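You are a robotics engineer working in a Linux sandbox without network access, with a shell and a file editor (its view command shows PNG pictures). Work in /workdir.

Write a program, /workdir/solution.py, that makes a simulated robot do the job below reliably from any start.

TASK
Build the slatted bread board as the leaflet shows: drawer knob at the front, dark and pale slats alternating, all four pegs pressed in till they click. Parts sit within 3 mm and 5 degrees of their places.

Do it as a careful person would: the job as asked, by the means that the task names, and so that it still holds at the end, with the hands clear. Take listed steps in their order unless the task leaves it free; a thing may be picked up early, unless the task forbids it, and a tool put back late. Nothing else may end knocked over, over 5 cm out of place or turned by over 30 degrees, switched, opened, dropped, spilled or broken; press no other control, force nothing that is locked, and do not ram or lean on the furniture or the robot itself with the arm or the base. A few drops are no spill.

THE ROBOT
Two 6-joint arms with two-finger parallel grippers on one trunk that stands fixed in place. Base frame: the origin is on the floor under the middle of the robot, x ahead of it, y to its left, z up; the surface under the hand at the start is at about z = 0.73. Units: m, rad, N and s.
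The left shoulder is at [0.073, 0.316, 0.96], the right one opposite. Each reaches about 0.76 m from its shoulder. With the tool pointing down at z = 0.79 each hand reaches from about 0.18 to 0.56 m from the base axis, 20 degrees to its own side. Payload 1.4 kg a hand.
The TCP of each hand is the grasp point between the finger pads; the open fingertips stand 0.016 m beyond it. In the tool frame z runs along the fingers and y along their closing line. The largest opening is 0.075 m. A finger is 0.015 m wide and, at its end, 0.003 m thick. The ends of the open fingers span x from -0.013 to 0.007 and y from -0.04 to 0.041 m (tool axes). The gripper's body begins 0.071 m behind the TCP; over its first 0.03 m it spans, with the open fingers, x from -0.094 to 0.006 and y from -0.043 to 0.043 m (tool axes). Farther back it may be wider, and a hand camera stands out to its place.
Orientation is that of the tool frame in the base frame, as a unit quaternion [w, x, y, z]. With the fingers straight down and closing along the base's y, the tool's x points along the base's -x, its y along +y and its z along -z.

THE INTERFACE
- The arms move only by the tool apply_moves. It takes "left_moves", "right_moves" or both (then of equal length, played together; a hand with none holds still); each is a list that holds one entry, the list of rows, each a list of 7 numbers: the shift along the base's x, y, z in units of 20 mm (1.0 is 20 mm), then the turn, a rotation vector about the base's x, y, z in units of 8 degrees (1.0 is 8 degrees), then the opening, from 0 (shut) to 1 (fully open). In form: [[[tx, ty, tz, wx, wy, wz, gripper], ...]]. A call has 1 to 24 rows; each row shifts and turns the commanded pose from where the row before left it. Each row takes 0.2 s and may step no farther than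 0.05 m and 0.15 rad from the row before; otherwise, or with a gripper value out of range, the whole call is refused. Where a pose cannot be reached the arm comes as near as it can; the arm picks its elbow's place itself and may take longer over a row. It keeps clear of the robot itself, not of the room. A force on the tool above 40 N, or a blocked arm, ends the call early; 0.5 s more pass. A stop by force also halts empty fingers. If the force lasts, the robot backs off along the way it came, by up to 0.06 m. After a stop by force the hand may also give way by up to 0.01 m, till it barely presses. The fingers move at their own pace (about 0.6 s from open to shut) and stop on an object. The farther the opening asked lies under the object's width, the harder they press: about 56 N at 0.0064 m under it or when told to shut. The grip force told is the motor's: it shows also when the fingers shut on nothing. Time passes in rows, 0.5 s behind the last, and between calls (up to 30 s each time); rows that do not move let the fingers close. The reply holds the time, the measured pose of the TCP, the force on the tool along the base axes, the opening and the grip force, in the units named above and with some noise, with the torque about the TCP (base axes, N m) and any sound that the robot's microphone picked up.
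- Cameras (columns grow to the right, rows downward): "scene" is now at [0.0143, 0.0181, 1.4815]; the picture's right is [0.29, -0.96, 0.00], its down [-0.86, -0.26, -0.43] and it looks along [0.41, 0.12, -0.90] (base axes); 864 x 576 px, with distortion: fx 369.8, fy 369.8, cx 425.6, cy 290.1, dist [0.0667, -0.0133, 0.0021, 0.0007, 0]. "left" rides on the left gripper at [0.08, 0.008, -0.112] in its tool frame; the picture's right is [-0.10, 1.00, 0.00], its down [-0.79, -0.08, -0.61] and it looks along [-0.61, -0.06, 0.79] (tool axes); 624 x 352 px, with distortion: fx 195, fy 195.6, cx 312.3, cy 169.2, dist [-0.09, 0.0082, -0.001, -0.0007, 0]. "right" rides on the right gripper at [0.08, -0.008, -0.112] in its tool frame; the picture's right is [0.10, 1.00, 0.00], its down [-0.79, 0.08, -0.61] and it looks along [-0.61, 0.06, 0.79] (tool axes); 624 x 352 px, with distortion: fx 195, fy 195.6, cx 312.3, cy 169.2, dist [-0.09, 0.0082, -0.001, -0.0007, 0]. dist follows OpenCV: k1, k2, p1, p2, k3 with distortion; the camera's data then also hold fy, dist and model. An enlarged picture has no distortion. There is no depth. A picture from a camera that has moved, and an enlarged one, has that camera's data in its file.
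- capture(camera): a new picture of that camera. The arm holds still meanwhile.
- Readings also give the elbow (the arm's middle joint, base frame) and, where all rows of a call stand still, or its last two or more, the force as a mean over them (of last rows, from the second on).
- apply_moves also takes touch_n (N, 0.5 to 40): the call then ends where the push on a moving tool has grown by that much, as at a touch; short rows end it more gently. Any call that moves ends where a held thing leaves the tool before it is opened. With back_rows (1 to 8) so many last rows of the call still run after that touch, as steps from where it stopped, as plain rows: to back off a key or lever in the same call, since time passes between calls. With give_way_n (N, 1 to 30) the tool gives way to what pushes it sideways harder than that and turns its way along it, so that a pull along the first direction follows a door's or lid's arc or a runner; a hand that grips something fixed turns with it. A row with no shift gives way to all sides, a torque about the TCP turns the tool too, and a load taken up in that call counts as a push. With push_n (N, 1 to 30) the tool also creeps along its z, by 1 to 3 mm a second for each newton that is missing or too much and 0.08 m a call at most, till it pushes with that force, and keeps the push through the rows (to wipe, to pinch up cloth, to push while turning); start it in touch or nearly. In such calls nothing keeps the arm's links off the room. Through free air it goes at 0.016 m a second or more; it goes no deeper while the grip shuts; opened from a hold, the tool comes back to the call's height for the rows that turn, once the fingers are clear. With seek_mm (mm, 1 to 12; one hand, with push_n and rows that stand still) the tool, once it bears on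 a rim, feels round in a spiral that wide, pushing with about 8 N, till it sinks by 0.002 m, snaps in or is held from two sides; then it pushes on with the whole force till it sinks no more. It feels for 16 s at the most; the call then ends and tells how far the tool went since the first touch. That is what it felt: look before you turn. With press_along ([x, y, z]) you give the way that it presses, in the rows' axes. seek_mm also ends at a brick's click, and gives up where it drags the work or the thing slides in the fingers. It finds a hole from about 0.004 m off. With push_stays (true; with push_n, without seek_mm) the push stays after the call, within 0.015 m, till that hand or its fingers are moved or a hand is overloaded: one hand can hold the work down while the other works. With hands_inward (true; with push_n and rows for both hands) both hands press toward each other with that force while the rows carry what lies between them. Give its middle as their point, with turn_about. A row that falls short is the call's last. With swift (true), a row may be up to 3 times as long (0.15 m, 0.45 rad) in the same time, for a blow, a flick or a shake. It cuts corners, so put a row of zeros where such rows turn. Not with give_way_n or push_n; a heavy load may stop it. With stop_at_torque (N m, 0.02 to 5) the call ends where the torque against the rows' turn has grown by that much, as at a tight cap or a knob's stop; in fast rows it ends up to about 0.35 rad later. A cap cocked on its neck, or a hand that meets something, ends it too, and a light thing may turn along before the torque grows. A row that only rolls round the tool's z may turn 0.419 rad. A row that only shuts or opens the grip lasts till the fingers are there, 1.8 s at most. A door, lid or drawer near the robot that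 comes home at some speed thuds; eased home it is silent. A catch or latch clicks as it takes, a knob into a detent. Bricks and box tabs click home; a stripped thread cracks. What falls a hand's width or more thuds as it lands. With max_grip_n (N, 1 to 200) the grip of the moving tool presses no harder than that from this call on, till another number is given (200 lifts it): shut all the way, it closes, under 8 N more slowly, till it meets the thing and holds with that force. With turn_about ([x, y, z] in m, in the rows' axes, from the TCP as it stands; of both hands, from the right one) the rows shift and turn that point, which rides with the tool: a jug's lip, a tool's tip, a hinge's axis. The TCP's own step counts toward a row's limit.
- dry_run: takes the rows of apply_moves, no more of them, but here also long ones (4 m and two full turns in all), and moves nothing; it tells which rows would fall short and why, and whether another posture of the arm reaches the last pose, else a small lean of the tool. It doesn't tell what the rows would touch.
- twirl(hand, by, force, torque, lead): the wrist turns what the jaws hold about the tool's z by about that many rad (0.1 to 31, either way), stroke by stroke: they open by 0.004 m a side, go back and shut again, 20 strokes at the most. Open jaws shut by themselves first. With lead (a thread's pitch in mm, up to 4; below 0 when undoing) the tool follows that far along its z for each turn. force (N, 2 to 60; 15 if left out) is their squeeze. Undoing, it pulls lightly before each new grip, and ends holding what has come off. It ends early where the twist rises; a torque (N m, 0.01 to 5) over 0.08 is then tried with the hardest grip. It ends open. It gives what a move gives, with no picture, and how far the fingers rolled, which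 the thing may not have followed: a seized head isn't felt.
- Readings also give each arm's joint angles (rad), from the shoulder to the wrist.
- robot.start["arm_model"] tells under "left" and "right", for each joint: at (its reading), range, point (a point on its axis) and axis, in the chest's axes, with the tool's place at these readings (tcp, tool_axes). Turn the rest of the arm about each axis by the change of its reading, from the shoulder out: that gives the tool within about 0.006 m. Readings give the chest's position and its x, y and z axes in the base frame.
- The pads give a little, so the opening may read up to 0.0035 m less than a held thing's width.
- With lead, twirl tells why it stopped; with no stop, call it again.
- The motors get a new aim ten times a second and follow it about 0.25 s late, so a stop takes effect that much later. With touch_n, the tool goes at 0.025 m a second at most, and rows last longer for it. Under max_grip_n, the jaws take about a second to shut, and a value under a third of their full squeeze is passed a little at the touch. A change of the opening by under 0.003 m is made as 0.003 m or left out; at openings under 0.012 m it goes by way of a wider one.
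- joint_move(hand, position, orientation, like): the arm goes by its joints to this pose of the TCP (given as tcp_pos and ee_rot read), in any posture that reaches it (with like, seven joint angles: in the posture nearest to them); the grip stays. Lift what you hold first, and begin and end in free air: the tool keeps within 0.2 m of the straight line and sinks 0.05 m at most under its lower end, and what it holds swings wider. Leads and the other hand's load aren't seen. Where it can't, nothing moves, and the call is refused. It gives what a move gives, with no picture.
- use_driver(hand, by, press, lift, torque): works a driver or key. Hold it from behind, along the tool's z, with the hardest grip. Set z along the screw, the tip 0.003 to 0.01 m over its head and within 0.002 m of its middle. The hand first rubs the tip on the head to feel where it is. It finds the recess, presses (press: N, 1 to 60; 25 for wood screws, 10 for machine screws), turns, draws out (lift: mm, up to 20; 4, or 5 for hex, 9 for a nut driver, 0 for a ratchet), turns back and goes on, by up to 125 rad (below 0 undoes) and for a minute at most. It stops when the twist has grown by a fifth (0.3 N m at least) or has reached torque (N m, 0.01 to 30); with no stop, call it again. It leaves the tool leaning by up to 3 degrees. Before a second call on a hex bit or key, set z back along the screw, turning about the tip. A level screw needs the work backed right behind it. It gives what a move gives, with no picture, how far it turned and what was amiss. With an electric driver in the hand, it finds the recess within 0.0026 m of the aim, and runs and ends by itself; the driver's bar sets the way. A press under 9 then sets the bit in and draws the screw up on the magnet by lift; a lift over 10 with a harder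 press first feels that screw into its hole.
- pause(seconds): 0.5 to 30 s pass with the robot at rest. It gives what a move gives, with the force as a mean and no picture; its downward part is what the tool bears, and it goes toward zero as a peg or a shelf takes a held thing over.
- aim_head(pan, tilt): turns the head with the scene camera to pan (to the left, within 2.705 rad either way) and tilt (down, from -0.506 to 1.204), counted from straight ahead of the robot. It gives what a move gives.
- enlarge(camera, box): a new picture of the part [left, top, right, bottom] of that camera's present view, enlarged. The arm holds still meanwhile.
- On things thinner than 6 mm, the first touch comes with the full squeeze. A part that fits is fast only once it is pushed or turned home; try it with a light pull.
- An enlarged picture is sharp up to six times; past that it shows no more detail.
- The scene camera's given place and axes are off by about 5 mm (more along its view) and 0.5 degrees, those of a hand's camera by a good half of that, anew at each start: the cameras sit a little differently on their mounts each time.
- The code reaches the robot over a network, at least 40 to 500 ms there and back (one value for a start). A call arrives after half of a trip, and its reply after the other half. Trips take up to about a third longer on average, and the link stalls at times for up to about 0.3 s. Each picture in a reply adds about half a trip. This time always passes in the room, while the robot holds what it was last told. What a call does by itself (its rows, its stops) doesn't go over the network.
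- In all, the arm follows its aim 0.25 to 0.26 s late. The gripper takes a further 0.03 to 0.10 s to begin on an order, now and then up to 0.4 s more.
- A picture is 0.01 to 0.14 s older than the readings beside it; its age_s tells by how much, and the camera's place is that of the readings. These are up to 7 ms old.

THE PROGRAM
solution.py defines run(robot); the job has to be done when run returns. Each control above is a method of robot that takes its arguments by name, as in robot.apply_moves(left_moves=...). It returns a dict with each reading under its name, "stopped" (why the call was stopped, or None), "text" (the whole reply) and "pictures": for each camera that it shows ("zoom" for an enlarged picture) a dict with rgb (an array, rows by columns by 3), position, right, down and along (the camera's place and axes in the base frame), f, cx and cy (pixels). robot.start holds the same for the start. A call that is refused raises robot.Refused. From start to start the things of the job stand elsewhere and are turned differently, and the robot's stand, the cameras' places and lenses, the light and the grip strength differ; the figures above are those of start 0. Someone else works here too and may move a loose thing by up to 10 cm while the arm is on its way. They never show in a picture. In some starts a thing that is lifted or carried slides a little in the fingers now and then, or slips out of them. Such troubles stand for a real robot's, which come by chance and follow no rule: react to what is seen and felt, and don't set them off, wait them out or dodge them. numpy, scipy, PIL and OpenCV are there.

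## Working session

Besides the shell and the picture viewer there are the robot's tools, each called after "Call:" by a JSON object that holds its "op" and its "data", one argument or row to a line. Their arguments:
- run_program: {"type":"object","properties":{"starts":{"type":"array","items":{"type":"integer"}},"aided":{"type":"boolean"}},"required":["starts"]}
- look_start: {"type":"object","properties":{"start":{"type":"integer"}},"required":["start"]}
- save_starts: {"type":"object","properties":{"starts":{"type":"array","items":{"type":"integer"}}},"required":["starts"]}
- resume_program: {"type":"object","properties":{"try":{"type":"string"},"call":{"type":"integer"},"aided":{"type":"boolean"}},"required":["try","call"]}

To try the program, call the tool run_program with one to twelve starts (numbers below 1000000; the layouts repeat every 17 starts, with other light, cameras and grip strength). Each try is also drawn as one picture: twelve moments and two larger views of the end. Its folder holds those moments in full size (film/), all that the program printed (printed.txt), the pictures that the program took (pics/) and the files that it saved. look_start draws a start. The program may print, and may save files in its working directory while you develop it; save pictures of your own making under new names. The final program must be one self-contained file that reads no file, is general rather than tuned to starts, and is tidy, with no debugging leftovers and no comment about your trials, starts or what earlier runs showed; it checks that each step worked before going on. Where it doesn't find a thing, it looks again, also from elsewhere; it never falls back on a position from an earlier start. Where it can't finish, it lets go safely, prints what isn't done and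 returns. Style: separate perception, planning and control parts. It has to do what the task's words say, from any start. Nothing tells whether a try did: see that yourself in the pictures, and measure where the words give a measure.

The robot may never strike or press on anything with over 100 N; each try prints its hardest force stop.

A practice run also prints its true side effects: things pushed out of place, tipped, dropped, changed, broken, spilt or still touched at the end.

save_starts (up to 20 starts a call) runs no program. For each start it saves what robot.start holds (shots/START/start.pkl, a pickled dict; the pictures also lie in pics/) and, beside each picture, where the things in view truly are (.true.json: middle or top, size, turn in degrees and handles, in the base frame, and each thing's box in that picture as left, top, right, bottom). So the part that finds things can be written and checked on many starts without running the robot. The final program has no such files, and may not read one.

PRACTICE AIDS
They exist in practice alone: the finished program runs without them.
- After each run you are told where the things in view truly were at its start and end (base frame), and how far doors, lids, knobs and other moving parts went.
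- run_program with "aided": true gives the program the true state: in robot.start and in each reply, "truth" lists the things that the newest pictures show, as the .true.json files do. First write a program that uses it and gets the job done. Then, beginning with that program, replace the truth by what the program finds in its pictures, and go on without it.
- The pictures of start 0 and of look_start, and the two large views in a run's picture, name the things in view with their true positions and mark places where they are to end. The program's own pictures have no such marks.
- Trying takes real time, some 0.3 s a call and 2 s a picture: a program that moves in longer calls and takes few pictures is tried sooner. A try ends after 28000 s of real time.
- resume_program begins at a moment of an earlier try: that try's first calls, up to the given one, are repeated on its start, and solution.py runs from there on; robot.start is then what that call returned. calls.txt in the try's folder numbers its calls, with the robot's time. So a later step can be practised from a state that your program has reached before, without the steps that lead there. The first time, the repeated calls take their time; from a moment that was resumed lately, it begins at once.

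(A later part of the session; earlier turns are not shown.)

```bash
cd /workdir; cat src/30_arm.py src/40_plan.py
```

```text
# ---------------------------------------------------------------------------
# The arms: kinematics, and what the readings miss
# ---------------------------------------------------------------------------

class Kinematics:
    """An arm of swing, three pitch joints, side tilt and roll, in its own joint angles."""

    JOINTS = (0, 1, 3, 4, 5, 6)
    INWARD_SWING = 1.145  # rad; beyond it the arm would meet the trunk

    def __init__(self, model, chest):
        points = carry(chest, model["point"])[list(self.JOINTS)]
        axes = (np.array(model["axis"]) @ chest[:3, :3].T)[list(self.JOINTS)]
        tool = chest @ pose(model["tcp"], np.array(model["tool_axes"]).T)
        wrist = points[5] + axes[5] * ((points[4] - points[5]) @ axes[5])
        self.foot = np.r_[points[0, :2], points[1, 2]]
        self.links = np.linalg.norm(np.diff([self.foot, *points[1:4], wrist], axis=0), axis=1)
        self.wrist = carry(inverse(tool), wrist)
        q = self.joints(tool)
        own_axes = [UP] + [rotation(UP * q[0])[:, 1]] * 3
        own_axes += [rotation(UP * q[0]) @ rotation((0, q[1:4].sum(), 0))[:, 0], tool[:3, 2]]
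        sign = np.sign((axes * own_axes).sum(1))
        travel = (np.array(model["range"]) - np.array(model["at"])[:, None])[list(self.JOINTS)]
        self.low, self.high = np.sort(q[:, None] + sign[:, None] * travel, axis=1).T
        if self.foot[1] > 0:
            self.low[0] = max(self.low[0], -self.INWARD_SWING)
        else:
            self.high[0] = min(self.high[0], self.INWARD_SWING)

    def forward(self, q):
        T = pose(self.foot) @ turn(z=q[0]) @ pose((self.links[0], 0, 0))
        for angle, length in zip(q[1:4], self.links[1:]):
            T = T @ turn(y=angle) @ pose((0, 0, length))
        return T @ turn(x=q[4]) @ turn(z=q[5]) @ pose(-self.wrist)

    def joints(self, T):
        """Joint angles for any number of tool poses; out of reach, the elbow's is negative."""
        R = T[..., :3, :3]
        x, y, z = np.moveaxis(R @ self.wrist + T[..., :3, 3] - self.foot, -1, 0)
        swing = np.arctan2(y, x)
        c, s = np.cos(swing)[..., None], np.sin(swing)[..., None]
        out, side = c * R[..., 0, :] + s * R[..., 1, :], c * R[..., 1, :] - s * R[..., 0, :]
        pitch = np.arctan2(out[..., 2], R[..., 2, 2]) % (2 * np.pi)
        shoulder, upper, fore, hand = self.links
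        r, z = np.hypot(x, y) - shoulder - hand * np.sin(pitch), z - hand * np.cos(pitch)
        cosine = (r * r + z * z - upper ** 2 - fore ** 2) / (2 * upper * fore)
        elbow = np.arccos(np.clip(cosine, -1, 1))
        lean = np.arctan2(r, z) - np.arctan2(fore * np.sin(elbow), upper + fore * np.cos(elbow))
        return np.stack([swing, lean, elbow - np.maximum(cosine - 1, 0), pitch - lean - elbow,
                         -np.arcsin(np.clip(side[..., 2], -1, 1)),
                         np.arctan2(side[..., 0], side[..., 1])], -1)


class Calibration:
    """A Kalman filter for the joints' offsets and the arm's place in the room.

    It turns the pose that the motors read into the true one and back.
    """

    PIVOT = pose((0.38, 0.0, 0.8))
    DRIFT = np.r_[np.full(6, 0.06 * DEG), spread(0.9, 0.12)]

    def __init__(self, kinematics):
        self.kinematics, self.state = kinematics, np.zeros(12)
        self.covariance = np.diag(np.r_[np.array([1, 1.2, 1, 3, 1.3, 3]) * DEG, spread(14, 0.6)] ** 2)
        usual = pose(kinematics.foot * (1, 0.5, 0) + (0.3, 0, 0.82)) @ turn(y=np.pi)
        self.update(usual, usual, np.diag(spread(6, 100) ** 2))

    def stand(self, state):
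        return self.PIVOT @ nudge(state[6:]) @ inverse(self.PIVOT)

    def true(self, reading, state=None):
        state = self.state if state is None else state
        q = self.kinematics.joints(reading)
        rest = inverse(self.kinematics.forward(q)) @ reading
        return self.stand(state) @ self.kinematics.forward(q + state[:6]) @ rest

    def reading(self, true):
        T = inverse(self.stand(self.state)) @ true
        q = self.kinematics.joints(T)
        return self.kinematics.forward(q - self.state[:6]) @ inverse(self.kinematics.forward(q)) @ T

    def room(self, true):
        """How far, in rad, true poses are from a joint stop, or a stretched or folded arm."""
        kinematics = self.kinematics
        q = kinematics.joints(inverse(self.stand(self.state)) @ true) - self.state[:6]
        to_stops = np.minimum(q - kinematics.low, kinematics.high - q).min(-1)
        to_stretched, to_folded = 0.3 * (q[..., 2] - 0.3), 2.74 - q[..., 2] - 0.25 * np.maximum(q[..., 3], 0)
        return np.minimum(to_stops, np.minimum(to_stretched, to_folded))

    def slope(self, reading):
        T = self.true(reading)
        return np.array([offset(T, self.true(reading, self.state + 1e-3 * e)) / 1e-3
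                         for e in np.eye(12)]).T

    def doubt(self, reading):
        H = self.slope(reading)
        return np.sqrt(np.diag(H @ self.covariance @ H.T))

    def drift(self, before, after):
        """The model holds less well the farther the arm has gone."""
        way = offset(before, after)
        amount = min(np.linalg.norm(way[:3]) / 0.2 + np.linalg.norm(way[3:]) / 1.0 + 0.05, 2.0)
        self.covariance = self.covariance + np.diag(self.DRIFT ** 2) * amount

    def update(self, reading, seen, covariance):
        H = self.slope(reading)
        gain = self.covariance @ H.T @ np.linalg.inv(H @ self.covariance @ H.T + covariance)
        self.state = self.state + gain @ offset(self.true(reading), seen)
        self.covariance = self.covariance - gain @ H @ self.covariance


# ---------------------------------------------------------------------------
# Planning: grasps, resting places and routes
# ---------------------------------------------------------------------------

# site: a frame on the part at the fingertips' level, with y along what is gripped;
# shifts: where along it to grip, toward the hand's camera (best first, then the range);
# spares: by how much the fingers open beyond the width, if there is room
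Grip = namedtuple("Grip", "width site shifts spares rolls")
SLAT_GRIP = Grip(12, pose((0, 0, 2 * MM)), (25, -20, 50), (14, 7), (0, 8, 15, 22))
GRIPS = {
    "rail": Grip(24, pose((0, 0, 7 * MM)), (35, -15, 70), (20, 9), (0, 8)),
    "back": Grip(16, pose((0, 0, 12.5 * MM)), (5, -25, 45), (18, 9), (0, 8, 15, 22)),
    "drawer": Grip(8.8, flat_pose(0, -111.25 * MM, 7 * MM, np.pi / 2), (30, -55, 55), (16, 8), (0, 8)),
    "dark": SLAT_GRIP,
    "pale": SLAT_GRIP,
    "keeper": Grip(24, pose((0, 0, 2 * MM)), (35, -15, 70), (14, 7), (0, 8, 14, 20)),
    "peg": Grip(16, pose((0, 0, 56 * MM)), None, (12, 7), (0,)),
}
ONTO = pose(R=np.array([[0.0, 1, 0], [1, 0, 0], [0, 0, -1]]))
TIP = 16 * MM
FINGERTIP = np.array([5, 0, 15.5]) * MM
HOVER = 45 * MM
LETTING_GO = 6 * MM

# Tool poses in a part's frame, what each costs in sight and hold, and the width that it grips
Grasps = namedtuple("Grasps", "poses costs widths")


def bar_grasps(grip):
    best, first, last = grip.shifts
    for pitch, shift, spin in itertools.product(range(-30, 36, 5), range(first, last + 1, 10), (0, np.pi)):
        tips = pose((0, shift * MM, 6 * MM * abs(np.sin(pitch * DEG))))
        yield (grip.site @ turn(z=spin) @ tips @ ONTO @ turn(y=-pitch * DEG) @ pose((0, 0, -TIP)),
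               abs(pitch) / 15 + ((shift - best) / 25) ** 2, grip.width * MM)


def head_grasps(grip):
    """With the pitch at zero the peg points along the fingers; above zero the camera sees its tip."""
    for pitch, spin in itertools.product(range(-10, 61, 5), range(0, 360, 20)):
        depth = (2.7 if 25 <= pitch < 65 else 4.5) * MM
        yield (grip.site @ turn(z=spin * DEG) @ ONTO @ turn(y=-pitch * DEG) @ pose((0, 0, depth - TIP)),
               abs(pitch - 15) / 20 + max(pitch - 50, 0) / 4, grip.width * MM)


def lying_grasps():
    """Ways to lift a lying peg out of a tight spot: by its head, by its shaft or between its ends."""
    holds = []
    for (z, width, cost), pitch, lean, flip in itertools.product(
            ((56, 16, 0), (60, 16, 0.7), (16, 8, 1), (7, 8, 1.3)), range(55, 130, 10), (0, 10, -10, 20, -20), (1, -1)):
        holds.append((pose((0, 0, z * MM)) @ turn(z=lean * DEG) @ ONTO @ turn(y=pitch * DEG) @ turn(z=(1 - flip) * np.pi / 2),
                      cost + abs(pitch - 85) / 25 + abs(lean) / 8, width * MM))
    for lean, flip in itertools.product(range(-30, 31, 6), (1, -1)):
        holds.append((pose((0, 0, PEG_LENGTH / 2 * MM)) @ turn(z=lean * DEG) @ ONTO @ turn(y=np.pi / 2)
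                      @ turn(z=flip * np.pi / 2), 2.5 + abs(lean) / 12, PEG_LENGTH * MM))
    for T, cost, width in holds:
        lying = lying_peg(0, 0, 0, 0) @ T
        T = T @ pose((-np.clip(-12 * lying[2, 0], -3, 3) * MM, 0, 0))
        corners = [(x * MM, y * (width / 2 + 6 * MM), 0) for x in (-5.3, 6.5) for y in (-1, 1)]
        height = carry(lying_peg(0, 0, 0, 0) @ T, corners)[:, 2].min()
        depth = min((height - 0.7 * MM) / -lying[2, 2], 5 * MM)
        if depth > 0.8 * MM:
            yield T @ pose((0, 0, depth - TIP)), cost + max(3 - depth / MM, 0), width


def tabulated(grasps):
    return Grasps(*map(np.array, zip(*grasps)))


GRASPS = {kind: tabulated((head_grasps if kind == "peg" else bar_grasps)(grip)) for kind, grip in GRIPS.items()}
LYING_GRASPS = tabulated(lying_grasps())
TOWING_GRASPS = tabulated(bar_grasps(GRIPS["rail"]._replace(shifts=(-25, -45, 85))))
SKINS = {kind: SHAPES[kind].skin(7 * MM) for kind in GRIPS}
FINGER_SKIN = np.vstack([(lambda p: p[p[:, 2] > -15 * MM])(FINGERS[1].skin(3 * MM)),
                         (lambda p: p[p[:, 2] <= -15 * MM])(FINGERS[1].skin(9 * MM))])
BODY_SKIN = np.vstack([PALM.skin(16 * MM), CAMERA_ARM.skin(12 * MM)])


def gripper_points(opening):
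    """Points on the gripper, and the room that each wants around it."""
    finger = FINGER_SKIN + (0, opening / 2, 0)
    points = np.vstack([finger, finger * (1, -1, 1), BODY_SKIN])
    return points, np.clip(0.9 * MM + 0.06 * (TIP - points[:, 2]), 0, 7 * MM)


def off_the_mats(rests):
    """Parts show less well against the bare table."""
    return 1.5 * (rests[:, 2, 3] < TABLE_Z + 6 * MM)


class Planner:
    """Chooses how to take parts and where to put them, clear of all that is on the table."""

    def __init__(self, hands, table):
        self.hands, self.table = hands, table

    def gap(self, points, wanted, without=()):
        """By how much points in the room miss everything, beyond the room they want."""
        wanted = np.broadcast_to(wanted, len(points))
        low, high = self.table.fence
        gap = (np.minimum(points - low, high - points).min(1) - wanted).min()
        near = points[:, 2] - wanted < TABLE_Z + 0.11
        points, wanted = points[near], wanted[near]
        for body in self.table.obstacles() if len(points) else ():
            if body in without:
                continue
            local, (a, b) = carry(inverse(body.T), points), body.shape.bounds
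            if body.kind in ROUND:
                local = np.c_[np.hypot(local[:, 0], local[:, 1]), 0 * local[:, 1], local[:, 2]]
            some = np.maximum(a - local, local - b).max(1) - wanted < gap
            if some.any():
                blocks, local = body.shape.blocks, local[some, None]
                outside = np.maximum(blocks[:, 0] - local, local - blocks[:, 1]).max(2).min(1)
                gap = min(gap, (outside - wanted[some]).min())
        return gap

    def clear(self, T, opening, without=()):
        points, wanted = gripper_points(opening)
        return self.gap(carry(T, points), wanted, without) > 0

    @staticmethod
    def strain(hand, T):
        """The cost of working at tool poses: higher where a step went wrong, infinite out of reach."""
        room = hand.model.room(T)
        above = hand.model.room(pose(UP * 0.6 * HOVER) @ T)
        cost = (np.maximum(0.22 - room, 0) / 0.1) ** 2
        for bad in hand.mishaps:
            cost = cost + 2.0 * ((np.linalg.norm(T[..., :2, 3] - bad[:2, 3], axis=-1) < 15 * MM)
                                 & (np.linalg.norm(T[..., :3, :3] - bad[:3, :3], axis=(-1, -2)) < 0.2))
        return np.where((room > 0.025) & (above > 0), cost, np.inf)

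    @staticmethod
    def rolled(part, grasp, roll):
        """The tool's pose for a grasp, leant about the part's length; the part then follows."""
        site = GRIPS[part.kind].site @ pose((0, 0, 4 * MM))
        return part.T @ site @ turn(y=roll * DEG) @ inverse(site) @ grasp

    def picks(self, hand, part, grasps):
        """For each grasp of a part where it lies: the cost, and the roll that it needs."""
        rolls = np.array([sign * r for r in GRIPS[part.kind].rolls for sign in (1, -1)][1:])
        cost = np.array([self.strain(hand, self.rolled(part, grasps.poses, r)) + abs(r) / 3.5 for r in rolls])
        if part.kind == "peg" and grasps is not LYING_GRASPS:
            cost[:, np.abs((part.T @ grasps.poses)[:, 2, 1]) > 0.12] = np.inf
        return cost.min(0) + grasps.costs, rolls[cost.argmin(0)]

    def opening_for(self, part, T, width):
        """The widest opening with which the fingers fit round a part, or None."""
        openings = (width + spare * MM for spare in GRIPS[part.kind].spares)
        return next((opening for opening in openings if self.clear(T, opening)), None)

    def can_leave(self, part, goal, grasp, width):
        """Whether the fingers fit, and can open, with a part at a goal."""
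        before = part.local
        part.put(goal)
        fits = self.clear(goal @ grasp, width + LETTING_GO)
        part.local = before
        return fits

    def direct(self, part, goals, grasps=None):
        """The cheapest way of taking a part to one of the goals in one grasp."""
        grasps, best = grasps or GRASPS[part.kind], None
        for hand in self.hands:
            pick, rolls = self.picks(hand, part, grasps)
            total = pick + self.strain(hand, goals[:, None] @ grasps.poses)
            for _ in range(400):
                g, n = np.unravel_index(total.argmin(), total.shape)
                grasp, width = grasps.poses[n], grasps.widths[n]
                if total[g, n] >= (best.cost if best else np.inf):
                    break
                if self.opening_for(part, self.rolled(part, grasp, rolls[n]), width) is None:
                    total[:, n] = np.inf
                elif not self.can_leave(part, goals[g], grasp, width):
                    total[g, n] = np.inf
                else:
                    best = Move(total[g, n], hand, part, grasp, width, rolls[n], None)
        return best

    def rests(self, part):
        """Poses in which a part can be put down on something level and free."""
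        low, high = self.table.area
        xs, ys = np.arange(low[0], high[0], 20 * MM), np.arange(low[1], high[1], 20 * MM)
        a, b = part.shape.bounds
        overhang = 0 if part.kind == "peg" else 5
        if part.kind == "peg":
            lying, a, b = lying_peg(0, 0, 0, 0), (-8 * MM, -31 * MM), (8 * MM, 31 * MM)
        else:
            lying = pose((-(a[0] + b[0]) / 2, -(a[1] + b[1]) / 2, 0))
            a, b = -(b - a) / 2, (b - a) / 2
        levels, blocked = self.table.floor_plan(part)
        outline = np.array([(x, y) for x in np.linspace(a[0] - 8 * MM, b[0] + 8 * MM, 5)
                            for y in np.linspace(a[1] - 8 * MM, b[1] + 8 * MM, 25)])
        middles, poses = np.array(list(itertools.product(xs, ys))), []
        for yaw in np.arange(0, 360, 15) * DEG:
            cells = self.table.cells(middles[:, None] + outline @ rotation(UP * yaw)[:2, :2].T)
            under, middle = levels[cells], levels[self.table.cells(middles)]
            level = np.abs(under - middle[:, None]) < MM
            bearing = level.reshape(len(middles), 5, 25)[:, :, overhang:25 - overhang].all((1, 2))
            good = bearing & (level | (under < middle[:, None])).all(1) & ~blocked[cells].any(1)
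            poses += [flat_pose(*xy, z, yaw) @ lying for xy, z in zip(middles[good], middle[good])]
        return np.array(poses).reshape(-1, 4, 4)

    def finishing(self, hand, part, goals, grasps):
        """For each grasp: the cost of leaving a part at the best of the goals."""
        costs = self.strain(hand, goals[:, None] @ grasps.poses)
        return np.array([next((costs[g, n] for g in np.argsort(costs[:, n])[:24] if np.isfinite(costs[g, n])
                               and self.can_leave(part, goals[g], grasp, width)), np.inf)
                         for n, (grasp, width) in enumerate(zip(grasps.poses, grasps.widths))]) + grasps.costs

    def by_way_of(self, part, goals):
        """The first of two moves that take a part to a goal with a new grasp in between."""
        first = second = GRASPS[part.kind]
        rests = self.rests(part)
        if not len(rests) or (part.kind == "peg" and part.T[2, 2] > 0.5):
            return None
        if part.kind == "peg":
            level = (np.abs((rests[0] @ second.poses)[:, 2, 1]) < 0.12) & ((rests[0] @ second.poses)[:, 2, 2] < -0.79)
            first, second = LYING_GRASPS, Grasps(*(column[level] for column in second))
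        rests = rests[np.random.default_rng(0).permutation(len(rests))[:1500]]
        way = np.linalg.norm(rests[:, :2, 3] - goals[0, :2, 3], axis=1) / 0.3 + off_the_mats(rests)
        picks = [self.picks(hand, part, first) for hand in self.hands]
        there = np.array([self.strain(hand, rests[:, None] @ first.poses) + pick
                          for hand, (pick, _) in zip(self.hands, picks)])
        on = np.array([self.strain(hand, rests[:, None] @ second.poses) + self.finishing(hand, part, goals, second)
                       for hand in self.hands])
        for _ in range(1500):
            total = there.min((0, 2)) + on.min((0, 2)) + way
            k = total.argmin()
            if not np.isfinite(total[k]):
                break
            i, n = np.unravel_index(there[:, k].argmin(), there[:, k].shape)
            j, m = np.unravel_index(on[:, k].argmin(), on[:, k].shape)
            grasp, width, roll = first.poses[n], first.widths[n], picks[i][1][n]
            if self.opening_for(part, self.rolled(part, grasp, roll), width) is None:
                there[i, :, n] = np.inf
            elif not self.can_leave(part, rests[k], grasp, width):
                there[:, k, n] = np.inf
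            elif not self.can_leave(part, rests[k], second.poses[m], second.widths[m] + 6 * MM):
                on[:, k, m] = np.inf
            else:
                return Move(total[k] + REGRASP_COST, self.hands[i], part, grasp, width, roll, rests[k])
        return None

    def move_for(self, parts, goals):
        """The next move that brings one of the parts toward one of the goals, or None."""
        moves = [m for m in (self.direct(part, goals) for part in parts) if m]
        for part in parts:
            if min([m.cost for m in moves if m.rest is None] + [np.inf]) > REGRASP_COST + 3 and all(
                    m.rest is None for m in moves):
                moves += [m for m in [self.by_way_of(part, goals)] if m]
        return min(moves, key=lambda move: move.cost, default=None)

    def goal_for(self, hand, goals):
        """The number of the nearest goal that suits the way in which the load is held, or None."""
        part, opening = hand.load, hand.load_width + LETTING_GO
        tools = goals @ inverse(part.local)
        way = np.linalg.norm(goals[:, :3, 3] - part.T[:3, 3], axis=1) / 0.3
        twist = np.linalg.norm(goals[:, :3, :3] - part.T[:3, :3], axis=(1, 2)) / 10
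        costs = np.where(tools[:, 2, 2] < -0.4, self.strain(hand, tools), np.inf)
        costs += way + twist + off_the_mats(goals)
        return next((k for k in np.argsort(costs)[:800] if np.isfinite(costs[k])
                     and self.clear(shifted(tools[k], UP * 4 * MM), opening, [part])), None)

    def rest_for(self, hand):
        """A free place for the load as it is held; a peg may also go into an empty holder."""
        rests = self.rests(hand.load)
        if hand.load.kind == "peg":
            pegs = [peg.T[:3, 3] for peg in self.table.loose("peg")]
            rests = np.array([*rests] + [
                holder.T @ turn(z=spin * DEG) for holder in self.table.of_kind("holder") for spin in range(0, 360, 20)
                if all(np.linalg.norm(peg - holder.T[:3, 3]) > 5 * MM for peg in pegs)])
        k = self.goal_for(hand, rests)
        if k is None:
            raise Setback("there is no place for the %s" % hand.load.kind)
        return rests[k]

    def press_for(self, peg):
        """The hand and the tool's pose for shut fingertips on a peg's head.

        The soft wrist gives way least if it stands straight over the fingertips.
        """
        head, options = carry(peg.T, (0, 0, PEG_LENGTH * MM)), []
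        for hand, lean, yaw in itertools.product(self.hands, range(0, 31, 3), range(0, 360, 20)):
            kinematics = hand.model.kinematics
            sideways = unit(np.cross(head - kinematics.foot, UP))
            in_line = pose(R=aligning(unit(FINGERTIP - kinematics.wrist), UP))
            T = (pose(head) @ turn(*sideways * lean * DEG) @ turn(z=yaw * DEG)
                 @ ONTO @ in_line @ pose(-FINGERTIP))
            options.append((self.strain(hand, T) + lean / 2 + 1.5 * hand.parked, hand, T))
        for cost, hand, T in sorted(options, key=lambda option: option[0]):
            if np.isfinite(cost) and self.clear(T, 0.0, [peg]):
                return hand, T
        raise Setback("no hand can press the peg")

    def route(self, hand, goal):
        """Legs of tool poses from where the hand is to a goal: up, across as low as is safe, down."""
        start, (points, _) = hand.frame.T, gripper_points(hand.opening)
        if hand.load:
            points = np.vstack([points[::3], carry(hand.load.local, SKINS[hand.load.kind])])
        swing = yaw_of(goal @ inverse(start))
        floor = min(carry(T, points)[:, 2].min() for T in (start, goal))
        fallback = None
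        for height in floor + np.arange(0, 0.16, 0.015):
            for winding in sorted(swing + np.array([0, 2, -2]) * np.pi, key=abs)[:2]:
                across = [self.eased(hand, T, points, height) for T in self.sweep(hand, start, goal, winding)]
                room = hand.model.room(np.array(across)).min()
                if room < -0.02:
                    continue
                gap = min(self.gap(carry(T, points), 14 * MM, [hand.load]) for T in across)
                legs = [[start, across[0]], across, [across[-1], goal]]
                if gap > 0:
                    return legs
                if gap > -10 * MM and (fallback is None or gap > fallback[0]):
                    fallback = gap, legs
        if fallback is None:
            raise Setback("no clear way for the %s hand" % hand.side)
        return fallback[1]

    @staticmethod
    def sweep(hand, start, goal, winding):
        """Poses with the wrist on a straight line and the tool turning about the vertical."""
        wrist = hand.model.kinematics.wrist
        a, b = carry(start, wrist), carry(goal, wrist)
        rest = rotvec(inverse(turn(z=winding) @ start) @ goal)
        count = int(np.linalg.norm(b - a) / 0.02 + (abs(winding) + np.linalg.norm(rest)) / 0.12) + 2
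        return [pose(a + t * (b - a), turn(z=t * winding) @ start @ turn(*t * rest)) @ pose(-wrist)
                for t in np.linspace(0, 1, count)]

    @staticmethod
    def eased(hand, T, points, height):
        """A pose raised till all points are above a height, and leant outward if the arm needs it."""
        sideways = unit(np.cross(T[:3, 3] - hand.model.kinematics.foot, UP))
        for lean in np.arange(0, 31, 2) * DEG:
            leant = pose(T[:3, 3], turn(*sideways * lean) @ T)
            leant[2, 3] += max(height - carry(leant, points)[:, 2].min(), 0)
            if hand.model.room(leant) > 0.01:
                break
        return leant


# rest is where the part is to be put down for a new grasp, or None
Move = namedtuple("Move", "cost hand part grasp width roll rest")
REGRASP_COST = 6.0
```

```bash
cd /workdir; cat src/50_control.py src/55_eyes.py
```

```text
# ---------------------------------------------------------------------------
# Control: one hand
# ---------------------------------------------------------------------------

FULL_OPENING = 75 * MM
ROW_SHIFT, ROW_TURN, ROWS_PER_CALL = 20 * MM, 8 * DEG, 24
FAST, GENTLE = 40 * MM, 8 * MM


def between(A, B, t):
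    return pose(A[:3, 3] + t * (B[:3, 3] - A[:3, 3]), A @ turn(*t * rotvec(inverse(A) @ B)))


def paced(poses, step, ease=True):
    """Poses for successive rows along a path; eased, it starts and ends at half speed."""
    ways = [offset(A, B) for A, B in zip(poses, poses[1:])]
    angle = min(step / 0.08, 0.125)
    lengths = [max(np.linalg.norm(w[:3]) / step, np.linalg.norm(w[3:]) / angle, 1e-6) for w in ways]
    marks = np.r_[0, np.cumsum(lengths)]
    speeds = np.ones(int(np.ceil(marks[-1])))
    if ease and marks[-1] > 0.5:
        speeds = np.r_[0.5, speeds[1:], 0.5]
    places = np.interp(np.cumsum(speeds) / speeds.sum() * marks[-1], marks, np.arange(len(marks)))
    starts = np.minimum(places.astype(int), len(ways) - 1)
    return [between(poses[k], poses[k + 1], p - k) for k, p in zip(starts, places)]


class Hand:
    """Moves one arm to true poses, and knows where its fingers, camera and load are."""

    def __init__(self, robot, side):
        self.robot, self.side, start = robot, side, robot.start
        model = start["arm_model"][side]
        chest = pose(start["chest position"], np.array(start["chest axes"]).T)
        self.model = Calibration(Kinematics(model, chest))
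        self.reading = self.command = chest @ pose(model["tcp"], np.array(model["tool_axes"]).T)
        self.lens = start["pictures"][side]
        self.mount = inverse(self.reading) @ camera_pose(self.lens)
        self.seen_at = self.reading
        self.frame = Frame(self.reading)
        self.camera = Frame(self.mount, self.frame)
        self.fingers = {s: Body("robot", np.eye(4), self.frame, FINGERS[s], False) for s in FINGERS}
        self.bodies = [Body("robot", np.eye(4), self.frame, PALM, False), *self.fingers.values()]
        self.opening, self.load, self.parked, self.calibrated = FULL_OPENING, None, False, False
        self.load_width, self.shortfall, self.mishaps = 0.0, 0.0, []
        self.take_in(start)

    def take_in(self, reply):
        self.reply = reply
        self.reading = pose(reply[self.side + "_tcp_pos"], from_quaternion(reply[self.side + "_ee_rot"]))
        self.width, self.elbow = reply[self.side + "_width"], reply[self.side + "_elbow"]
        self.frame.local = self.model.true(self.reading)
        for side, finger in self.fingers.items():
            finger.local = pose((0, side * self.width / 2, 0))

    def arm(self):
        """What else of the arm may hide things from the scene camera, roughly."""
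        elbow = carry(inverse(self.frame.T), self.elbow) / MM
        shape = Shape().hull(CAMERA_ARM.corners / MM, "robot")
        shape.rod((-44, 0, -240), elbow, 45, "robot", outline=False)
        return Body("robot", np.eye(4), self.frame, shape, False)

    def play(self, poses, **options):
        """One row for each true pose; gives why it was stopped, or None."""
        rows = []
        for T in poses:
            T = self.command if T is None else self.model.reading(T)
            shift, twist = T[:3, 3] - self.command[:3, 3], rotvec(T @ inverse(self.command))
            count = int(max(np.linalg.norm(shift) / 0.049, np.linalg.norm(twist) / 0.148)) + 1
            row = [*shift / ROW_SHIFT / count, *twist / ROW_TURN / count, self.opening / FULL_OPENING]
            rows += [[float(x) for x in row]] * count
            self.command = T
        self.parked = False
        for first in range(0, len(rows), ROWS_PER_CALL):
            moves = {self.side + "_moves": [rows[first:first + ROWS_PER_CALL]]}
            self.take_in(self.robot.apply_moves(**moves, **options))
            if self.reply["stopped"] or "push_n" in options:
                self.command = self.reading
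            self.mind_load()
            if self.reply["stopped"]:
                return self.reply["stopped"]
        return None

    def mind_load(self):
        part = self.load
        if part and (self.width < self.load_width - 4 * MM or "left the tool" in (self.reply["stopped"] or "")):
            part.ride_on(None)
            self.load = None
            raise Setback("the %s slipped out of the fingers" % part.kind)

    def trace(self, poses, step=GENTLE):
        """Goes through poses that may bring it into light touch with the work."""
        path = [self.aim] + list(poses)
        stopped = self.play([T for leg in zip(path, path[1:]) for T in paced(leg, step, ease=False)])
        if stopped:
            raise Setback(stopped)

    @property
    def aim(self):
        return self.model.true(self.command)

    def follow(self, legs, step=FAST):
        """Goes along paths in free air, and takes up half of what the arm then falls short by."""
        legs = [[self.aim] + legs[0][1:]] + legs[1:]
        stopped = self.play([T for leg in legs for T in paced(leg, step)])
        if stopped:
            raise Setback(stopped)
        self.shortfall = np.linalg.norm(self.command[:3, 3] - self.reading[:3, 3])
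        self.command = between(self.command, self.reading, 0.5)

    def go(self, T, step=FAST):
        self.follow([[self.aim, T]], step)

    def settle(self, T, points, tolerance, tries=4):
        """Goes to a pose till the given points of the tool are within tolerance of their places."""
        for _ in range(tries):
            miss = carry(self.frame.T, points) - carry(T, points)
            if np.linalg.norm(miss * (1, 1, 0.4), axis=1).max() < tolerance:
                break
            self.go(T, GENTLE)
            if self.shortfall > 8 * MM:
                raise Setback("something holds the %s hand back" % self.side)

    def set_opening(self, opening):
        self.opening = opening
        return self.play([None])

    def picture(self, box):
        """An enlarged picture from the hand's camera; the hand's pose is taken from it."""
        picture = self.robot.enlarge(camera=self.side, box=list(box))["pictures"]["zoom"]
        self.reading = camera_pose(picture) @ inverse(self.mount)
        self.model.drift(self.seen_at, self.reading)
        self.seen_at = self.reading
        self.frame.local = self.model.true(self.reading)
        return View(picture, self.camera)


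# ---------------------------------------------------------------------------
# Perception: taking pictures and keeping the table's model in step with them
# ---------------------------------------------------------------------------

WIDE_VIEW, TIP_VIEW = (60, 0, 564, 283), (222, 100, 402, 201)
FINE = (3 * MM, 1.9 * MM)
PADS = pose((0, 0, 10 * MM))
SLID = spread((1, 0.6, 6), (2, 6, 3))


class Eyes:
    def __init__(self, robot, hands, table):
        self.robot, self.hands, self.table = robot, hands, table
        self.scene, self.lens, self.tiles, self.doubted = None, None, [], []

    def aim_head(self, pan, tilt):
        self.robot.aim_head(pan=pan, tilt=tilt)
        self.lens = self.robot.capture(camera="scene")["pictures"]["scene"]
        self.scene = Frame(camera_pose(self.lens))

    def scene_view(self, low, high):
        """An enlarged picture of a part of the table."""
        corners = [(x, y, z) for x, y in itertools.product(*zip(low, high)) for z in (TABLE_Z, 0.79)]
        uv = View(self.lens, self.scene).project(np.array(corners))[0]
        size = np.array(self.lens["rgb"].shape[1::-1])
        box = np.r_[np.maximum(uv.min(0) - 4, 0), np.minimum(uv.max(0) + 4, size)]
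        picture = self.robot.enlarge(camera="scene", box=box.tolist())["pictures"]["zoom"]
        return View(picture, self.scene)

    def scene_tiles(self):
        low, high = self.table.area
        ys = np.linspace(low[1], high[1], 5)
        return [self.scene_view((low[0], a), (high[0], b)) for a, b in zip(ys, ys[1:])]

    def first_survey(self):
        """Finds the mats, then the base and the parts, and trues up the scene camera on them."""
        table = self.table
        table.bodies.clear()
        finder = Finder(PlanView([self.scene_view(*table.area)], *table.area), table.bodies)
        if len(finder.find("mat", 2, 0.3)) < 2:
            return False
        table.bound()
        self.tiles = self.scene_tiles()
        finder.plan = PlanView(self.tiles, *table.area)
        if not finder.find("base", 1, 0.45):
            return False
        table.base = table.of_kind("base")[0]
        self.adjust(5 * MM, *FINE)
        finder.plan = PlanView(self.tiles, *table.area)
        finder.find_kit()
        self.adjust(*FINE)
        table.add_racks()
        return True

    def adjust(self, *reaches):
        free = {b: leeway(b, 4, 1.5) for b in self.table.bodies}
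        Fit(self.tiles, self.table.bodies, {self.scene: spread(5, 0.5), **free}).refine(*reaches)

    def survey(self):
        """Looks anew for loose things that don't show clearly in their places, or that the
        hands keep missing, and for all that is lost."""
        table, shares = self.table, {}
        for body in table.loose("holder", *GRIPS):
            fit = Fit(self.tiles, table.bodies, {body: leeway(body, 2, 1)}, [body])
            share, count = fit.refine(4 * MM, *FINE).support()
            if (share < 0.62 and count > 3) or body.misses > 1:
                note("gone", body.kind, fit.support(), body.misses, body.centre / MM)
                fit.undo()
                table.bodies.remove(body)
                shares[body] = share
        before = list(table.bodies)
        decoys = [body for body in shares if body.misses > 1]
        table.lost += [body for body in shares if body.kind in KIT and body not in decoys]
        finder = Finder(PlanView(self.tiles, *table.area), table.bodies, table.racks, decoys)
        for body in table.lost:
            if finder.lacks(body.kind) and not finder.find_near(body, 0.7):
                if shares.get(body, 0) > 0.5 and not body.misses:
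                    finder.restore(body)
        finder.find_kit()
        for body, share in shares.items():
            if share > 0.4 and body.misses < 4 and finder.lacks(body.kind):
                finder.restore(body)
        table.lost = [body for body in table.lost if finder.lacks(body.kind) and body not in table.bodies]
        for b in table.bodies:
            if b not in before:
                note("found", b.kind, b.centre / MM, yaw_of(b.T) / DEG, b.T[2, :3] / DEG)

    def search(self, hand):
        """Looks for the missing parts in a picture from a hand's camera."""
        table, view = self.table, self.look(hand)
        Finder(PlanView([view], *table.area), table.bodies, table.racks).find_kit()

    def view_table(self, whole):
        """New pictures of the board, or of all the table."""
        corners = self.table.base.corners[:, :2]
        self.tiles = (self.scene_tiles() if whole else
                      [self.scene_view(corners.min(0) - 0.03, corners.max(0) + 0.02)])
        return self.follow_board(whole)

    def stray_of(self, part):
        """How far a part of the board is seen to lie from where it is thought to."""
        fit = Fit(self.tiles, self.table.bodies, {part: leeway(part, 3, 1)}, [part])
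        share = fit.search(9 * MM, 600).refine(4 * MM, *FINE).support()[0]
        note("check", part.kind, share, fit.strayed()[[0, 1, 5]] / spread(1, 1)[[0, 1, 5]])
        return share

    def follow_board(self, widely):
        """Finds the base again with what is built on it, searching outward from where it was."""
        base = self.table.base
        was, best = base.T, (0.0, base.T)
        steps = range(-6, 7) if widely else [0]
        trials = [t for t in itertools.product(steps, steps, steps[::3]) if np.linalg.norm(t) <= 6]
        for x, y, swing in sorted(trials, key=np.linalg.norm):
            base.put(was @ flat_pose(20 * MM * x, 20 * MM * y, 0, 4 * DEG * swing))
            fit = Fit(self.tiles, self.table.bodies, {base: leeway(base, 7, 4)}, self.table.board())
            share = fit.search(22 * MM, 800).refine(5 * MM, *FINE).support()[0]
            best = max(best, (share, base.T), key=lambda pair: pair[0])
            if share > 0.62:
                break
        base.put(best[1] if best[0] > 0.45 else was)
        note("board", best[0], offset(was, base.T) / spread(1, 1))
        return best[0] > 0.45

    def fit(self, hand, view, free, measured=None):
        return Fit([view], self.table.bodies + hand.bodies, free, measured)

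    def look(self, hand, box=WIDE_VIEW, without=(), bent=False):
        """Takes a picture and finds the hand's place from what it shows.

        An arm that bears on something is bent: the picture then tells nothing about its joints.
        """
        view = hand.picture(box)
        anchors = [b for b in self.table.bodies if b.trusted and b is not hand.load
                   and b not in without and view.shows(b.probes).any()]
        doubt = 1.3 * hand.model.doubt(hand.reading) + (spread(2, 0.8) if bent else spread(0.6, 0.1))
        for widening in (1, 2.5):
            reach = np.clip(5 * doubt[:3].max() * widening, 8 * MM, 40 * MM)
            fit = self.fit(hand, view, {hand.frame: doubt * widening}, anchors)
            share, count = fit.search(reach, 1200 if reach < 20 * MM else 3000).refine(
                *[8 * MM] * int(reach > 20 * MM), 4 * MM, *FINE).support()
            if share > 0.55 and count > 15:
                break
            note("look?", share, count, fit.strayed() / spread(1, 1))
            fit.undo()
            if count <= 15 and hand.calibrated:
                return view
        else:
            raise Setback("the %s camera doesn't show what it should" % hand.side)
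        roots = dict.fromkeys(b.chain()[-1] for b in anchors)
        free = {b: leeway(b, 1.5 if b is self.table.base else 1, 0.3) for b in roots}
        fit = self.fit(hand, view, {hand.frame: doubt * widening, **free}, anchors).refine(*FINE)
        seen = hand.frame.T
        fit.undo()
        if not bent:
            hand.model.update(hand.reading, seen, fit.covariance[:6, :6])
        hand.frame.local = seen if bent else hand.model.true(hand.reading)
        return view

    def close_box(self, hand, points):
        """The part of a hand camera's picture that holds some points."""
        uv = View(hand.lens, hand.camera).project(points)[0]
        middle, size = (uv.min(0) + uv.max(0)) / 2, np.array(hand.lens["rgb"].shape[1::-1])
        half = np.clip((np.ptp(uv, axis=0) / size).max() + 0.1, 0.4, 0.8) * size / 2
        middle = np.clip(middle, half, size - half)
        return np.r_[middle - half, middle + half].tolist()

    def find_fingers(self, hand):
        """Measures where the hand's camera sits against the open fingertips."""
        view, seen = hand.picture(TIP_VIEW), hand.camera.T
        tips = Frame(hand.frame.T)
        fingers = [Body("finger", f.local, tips, f.shape) for f in hand.fingers.values()]
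        fit = Fit([view], self.table.bodies + fingers, {tips: spread(3, 0.02)}, fingers)
        if fit.search(9 * MM, 800).refine(3 * MM, 1.5 * MM, 0.8 * MM).support()[0] < 0.6:
            return False
        hand.camera.local = inverse(tips.T) @ seen
        return True

    def find_part(self, hand, view, part, doubt, others=()):
        """Fits a part, with what rides on it, to a hand's picture; tells if that bears it out."""
        fit = Fit([view, *others], self.table.bodies + hand.bodies, {part: doubt},
                  [b for b in self.table.bodies if b is part or (b.trusted and part in b.chain())])
        reach = np.clip(3 * doubt[:3].max() + 0.2 * doubt[3:].max(), 6 * MM, 25 * MM)
        quality = fit.search(reach, 800).refine(4 * MM, *FINE).quality(part)
        note("seen", part.kind, quality, fit.support(), fit.strayed() / spread(1, 1))
        if quality < 0.38:
            fit.undo()
        return quality >= 0.38

    def mind_neighbours(self, hand, view):
        """Makes sure that the loose things near a hand are where they are thought to be."""
        for body in self.table.loose(*GRIPS):
            distance = np.linalg.norm((body.probes - hand.frame.T[:3, 3])[:, :2], axis=1).min()
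            if distance < 0.16 and body not in self.doubted and view.shows(body.probes).any():
                fit = self.fit(hand, view, {body: leeway(body, 1.5, 0.7)}, [body])
                share, count = fit.refine(4 * MM, *FINE).support()
                fit.undo()
                if share < 0.3 and count >= 12:
                    self.doubted.append(body)
                    raise Setback("a %s has been moved" % body.kind)

    def second_view(self, hand):
        """The board and a hand's load from the scene camera, trued up on the board as it is known."""
        board = self.table.board()
        points = np.vstack([self.table.base.corners, hand.load.corners + (0.03, 0, 0)])[:, :2]
        view = self.scene_view(points.min(0) - 0.01, points.max(0) + 0.01)
        view.frame = Frame(self.scene.T)
        fit = Fit([view], self.table.bodies + hand.bodies + [hand.arm()],
                  {view.frame: spread(2, 0.02)}, [body for body in board if body.trusted])
        share = fit.search(7 * MM, 400).refine(*FINE).support()[0]
        note("second", fit.support(), fit.strayed()[:3] / MM)
        return [view] if share > 0.45 else []

    def find_load(self, hand, views, doubt):
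        """Measures how a part lies in the hand; doubt is along it, across it and upward.

        If the pictures bear that out poorly, the part may have slid down or swung between
        the pads. Tells whether they leave it believable that the part is where it is put.
        """
        part, closing = hand.load, hand.frame.T[:3, 1]
        along = unit(np.cross(closing, UP))
        hold = Frame(PADS, hand.frame)
        hold.put(pose(hold.T[:3, 3], np.c_[along, closing, np.cross(along, closing)]))
        part.ride_on(hold)
        before = hold.local
        bodies = self.table.bodies + hand.bodies + [hand.arm()]
        fit = Fit(views, bodies, {hold: doubt}, [part])
        reach = max(2.5 * doubt[:3].max() + 0.2 * doubt[4], 5 * MM)
        share, count = fit.search(reach, 1200).refine(4 * MM, *FINE).support()
        best = hold.local if share > 0.3 else before
        note("held", share, [len(e.uv) for e in fit.edges], offset(before, hold.local) / spread(1, 1))
        if share < 0.7:
            hold.local = before @ pose(UP * -5 * MM)
            fit = Fit(views, bodies, {hold: SLID}, [part]).search(25 * MM, 3000)
            if_slid = fit.refine(8 * MM, 4 * MM, *FINE).support()[0]
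            note("slid?", if_slid, [len(e.uv) for e in fit.edges], offset(before, hold.local) / spread(1, 1))
            if if_slid > max(share + 0.15, share + 16 / max(count, 1), 0.55):
                best, share = hold.local, if_slid
        hold.local = best
        part.ride_on(hand.frame)
        return share > 0.25 or count < 40

    def find_depth(self, peg, views, others=()):
        """Finds how deep a peg stands in its hole; gives the share of its edges that is borne out."""
        trials = []
        for z in np.arange(PEG_Z, RAIL_TOP + 6, 3) * MM:
            peg.local[2, 3] = z
            fit = Fit(views, self.table.bodies + list(others), {peg: spread((0.7, 0.7, 1.2), 0.01)}, [peg])
            share, count = fit.refine(*FINE).support()
            trials.append((share * count / (count + 3), peg.local))
            fit.undo()
        share, best = max(trials, key=lambda trial: trial[0])
        peg.local[2, 3] = best[2, 3]
        note("depth", share, best[:3, 3] / MM)
        return share
```

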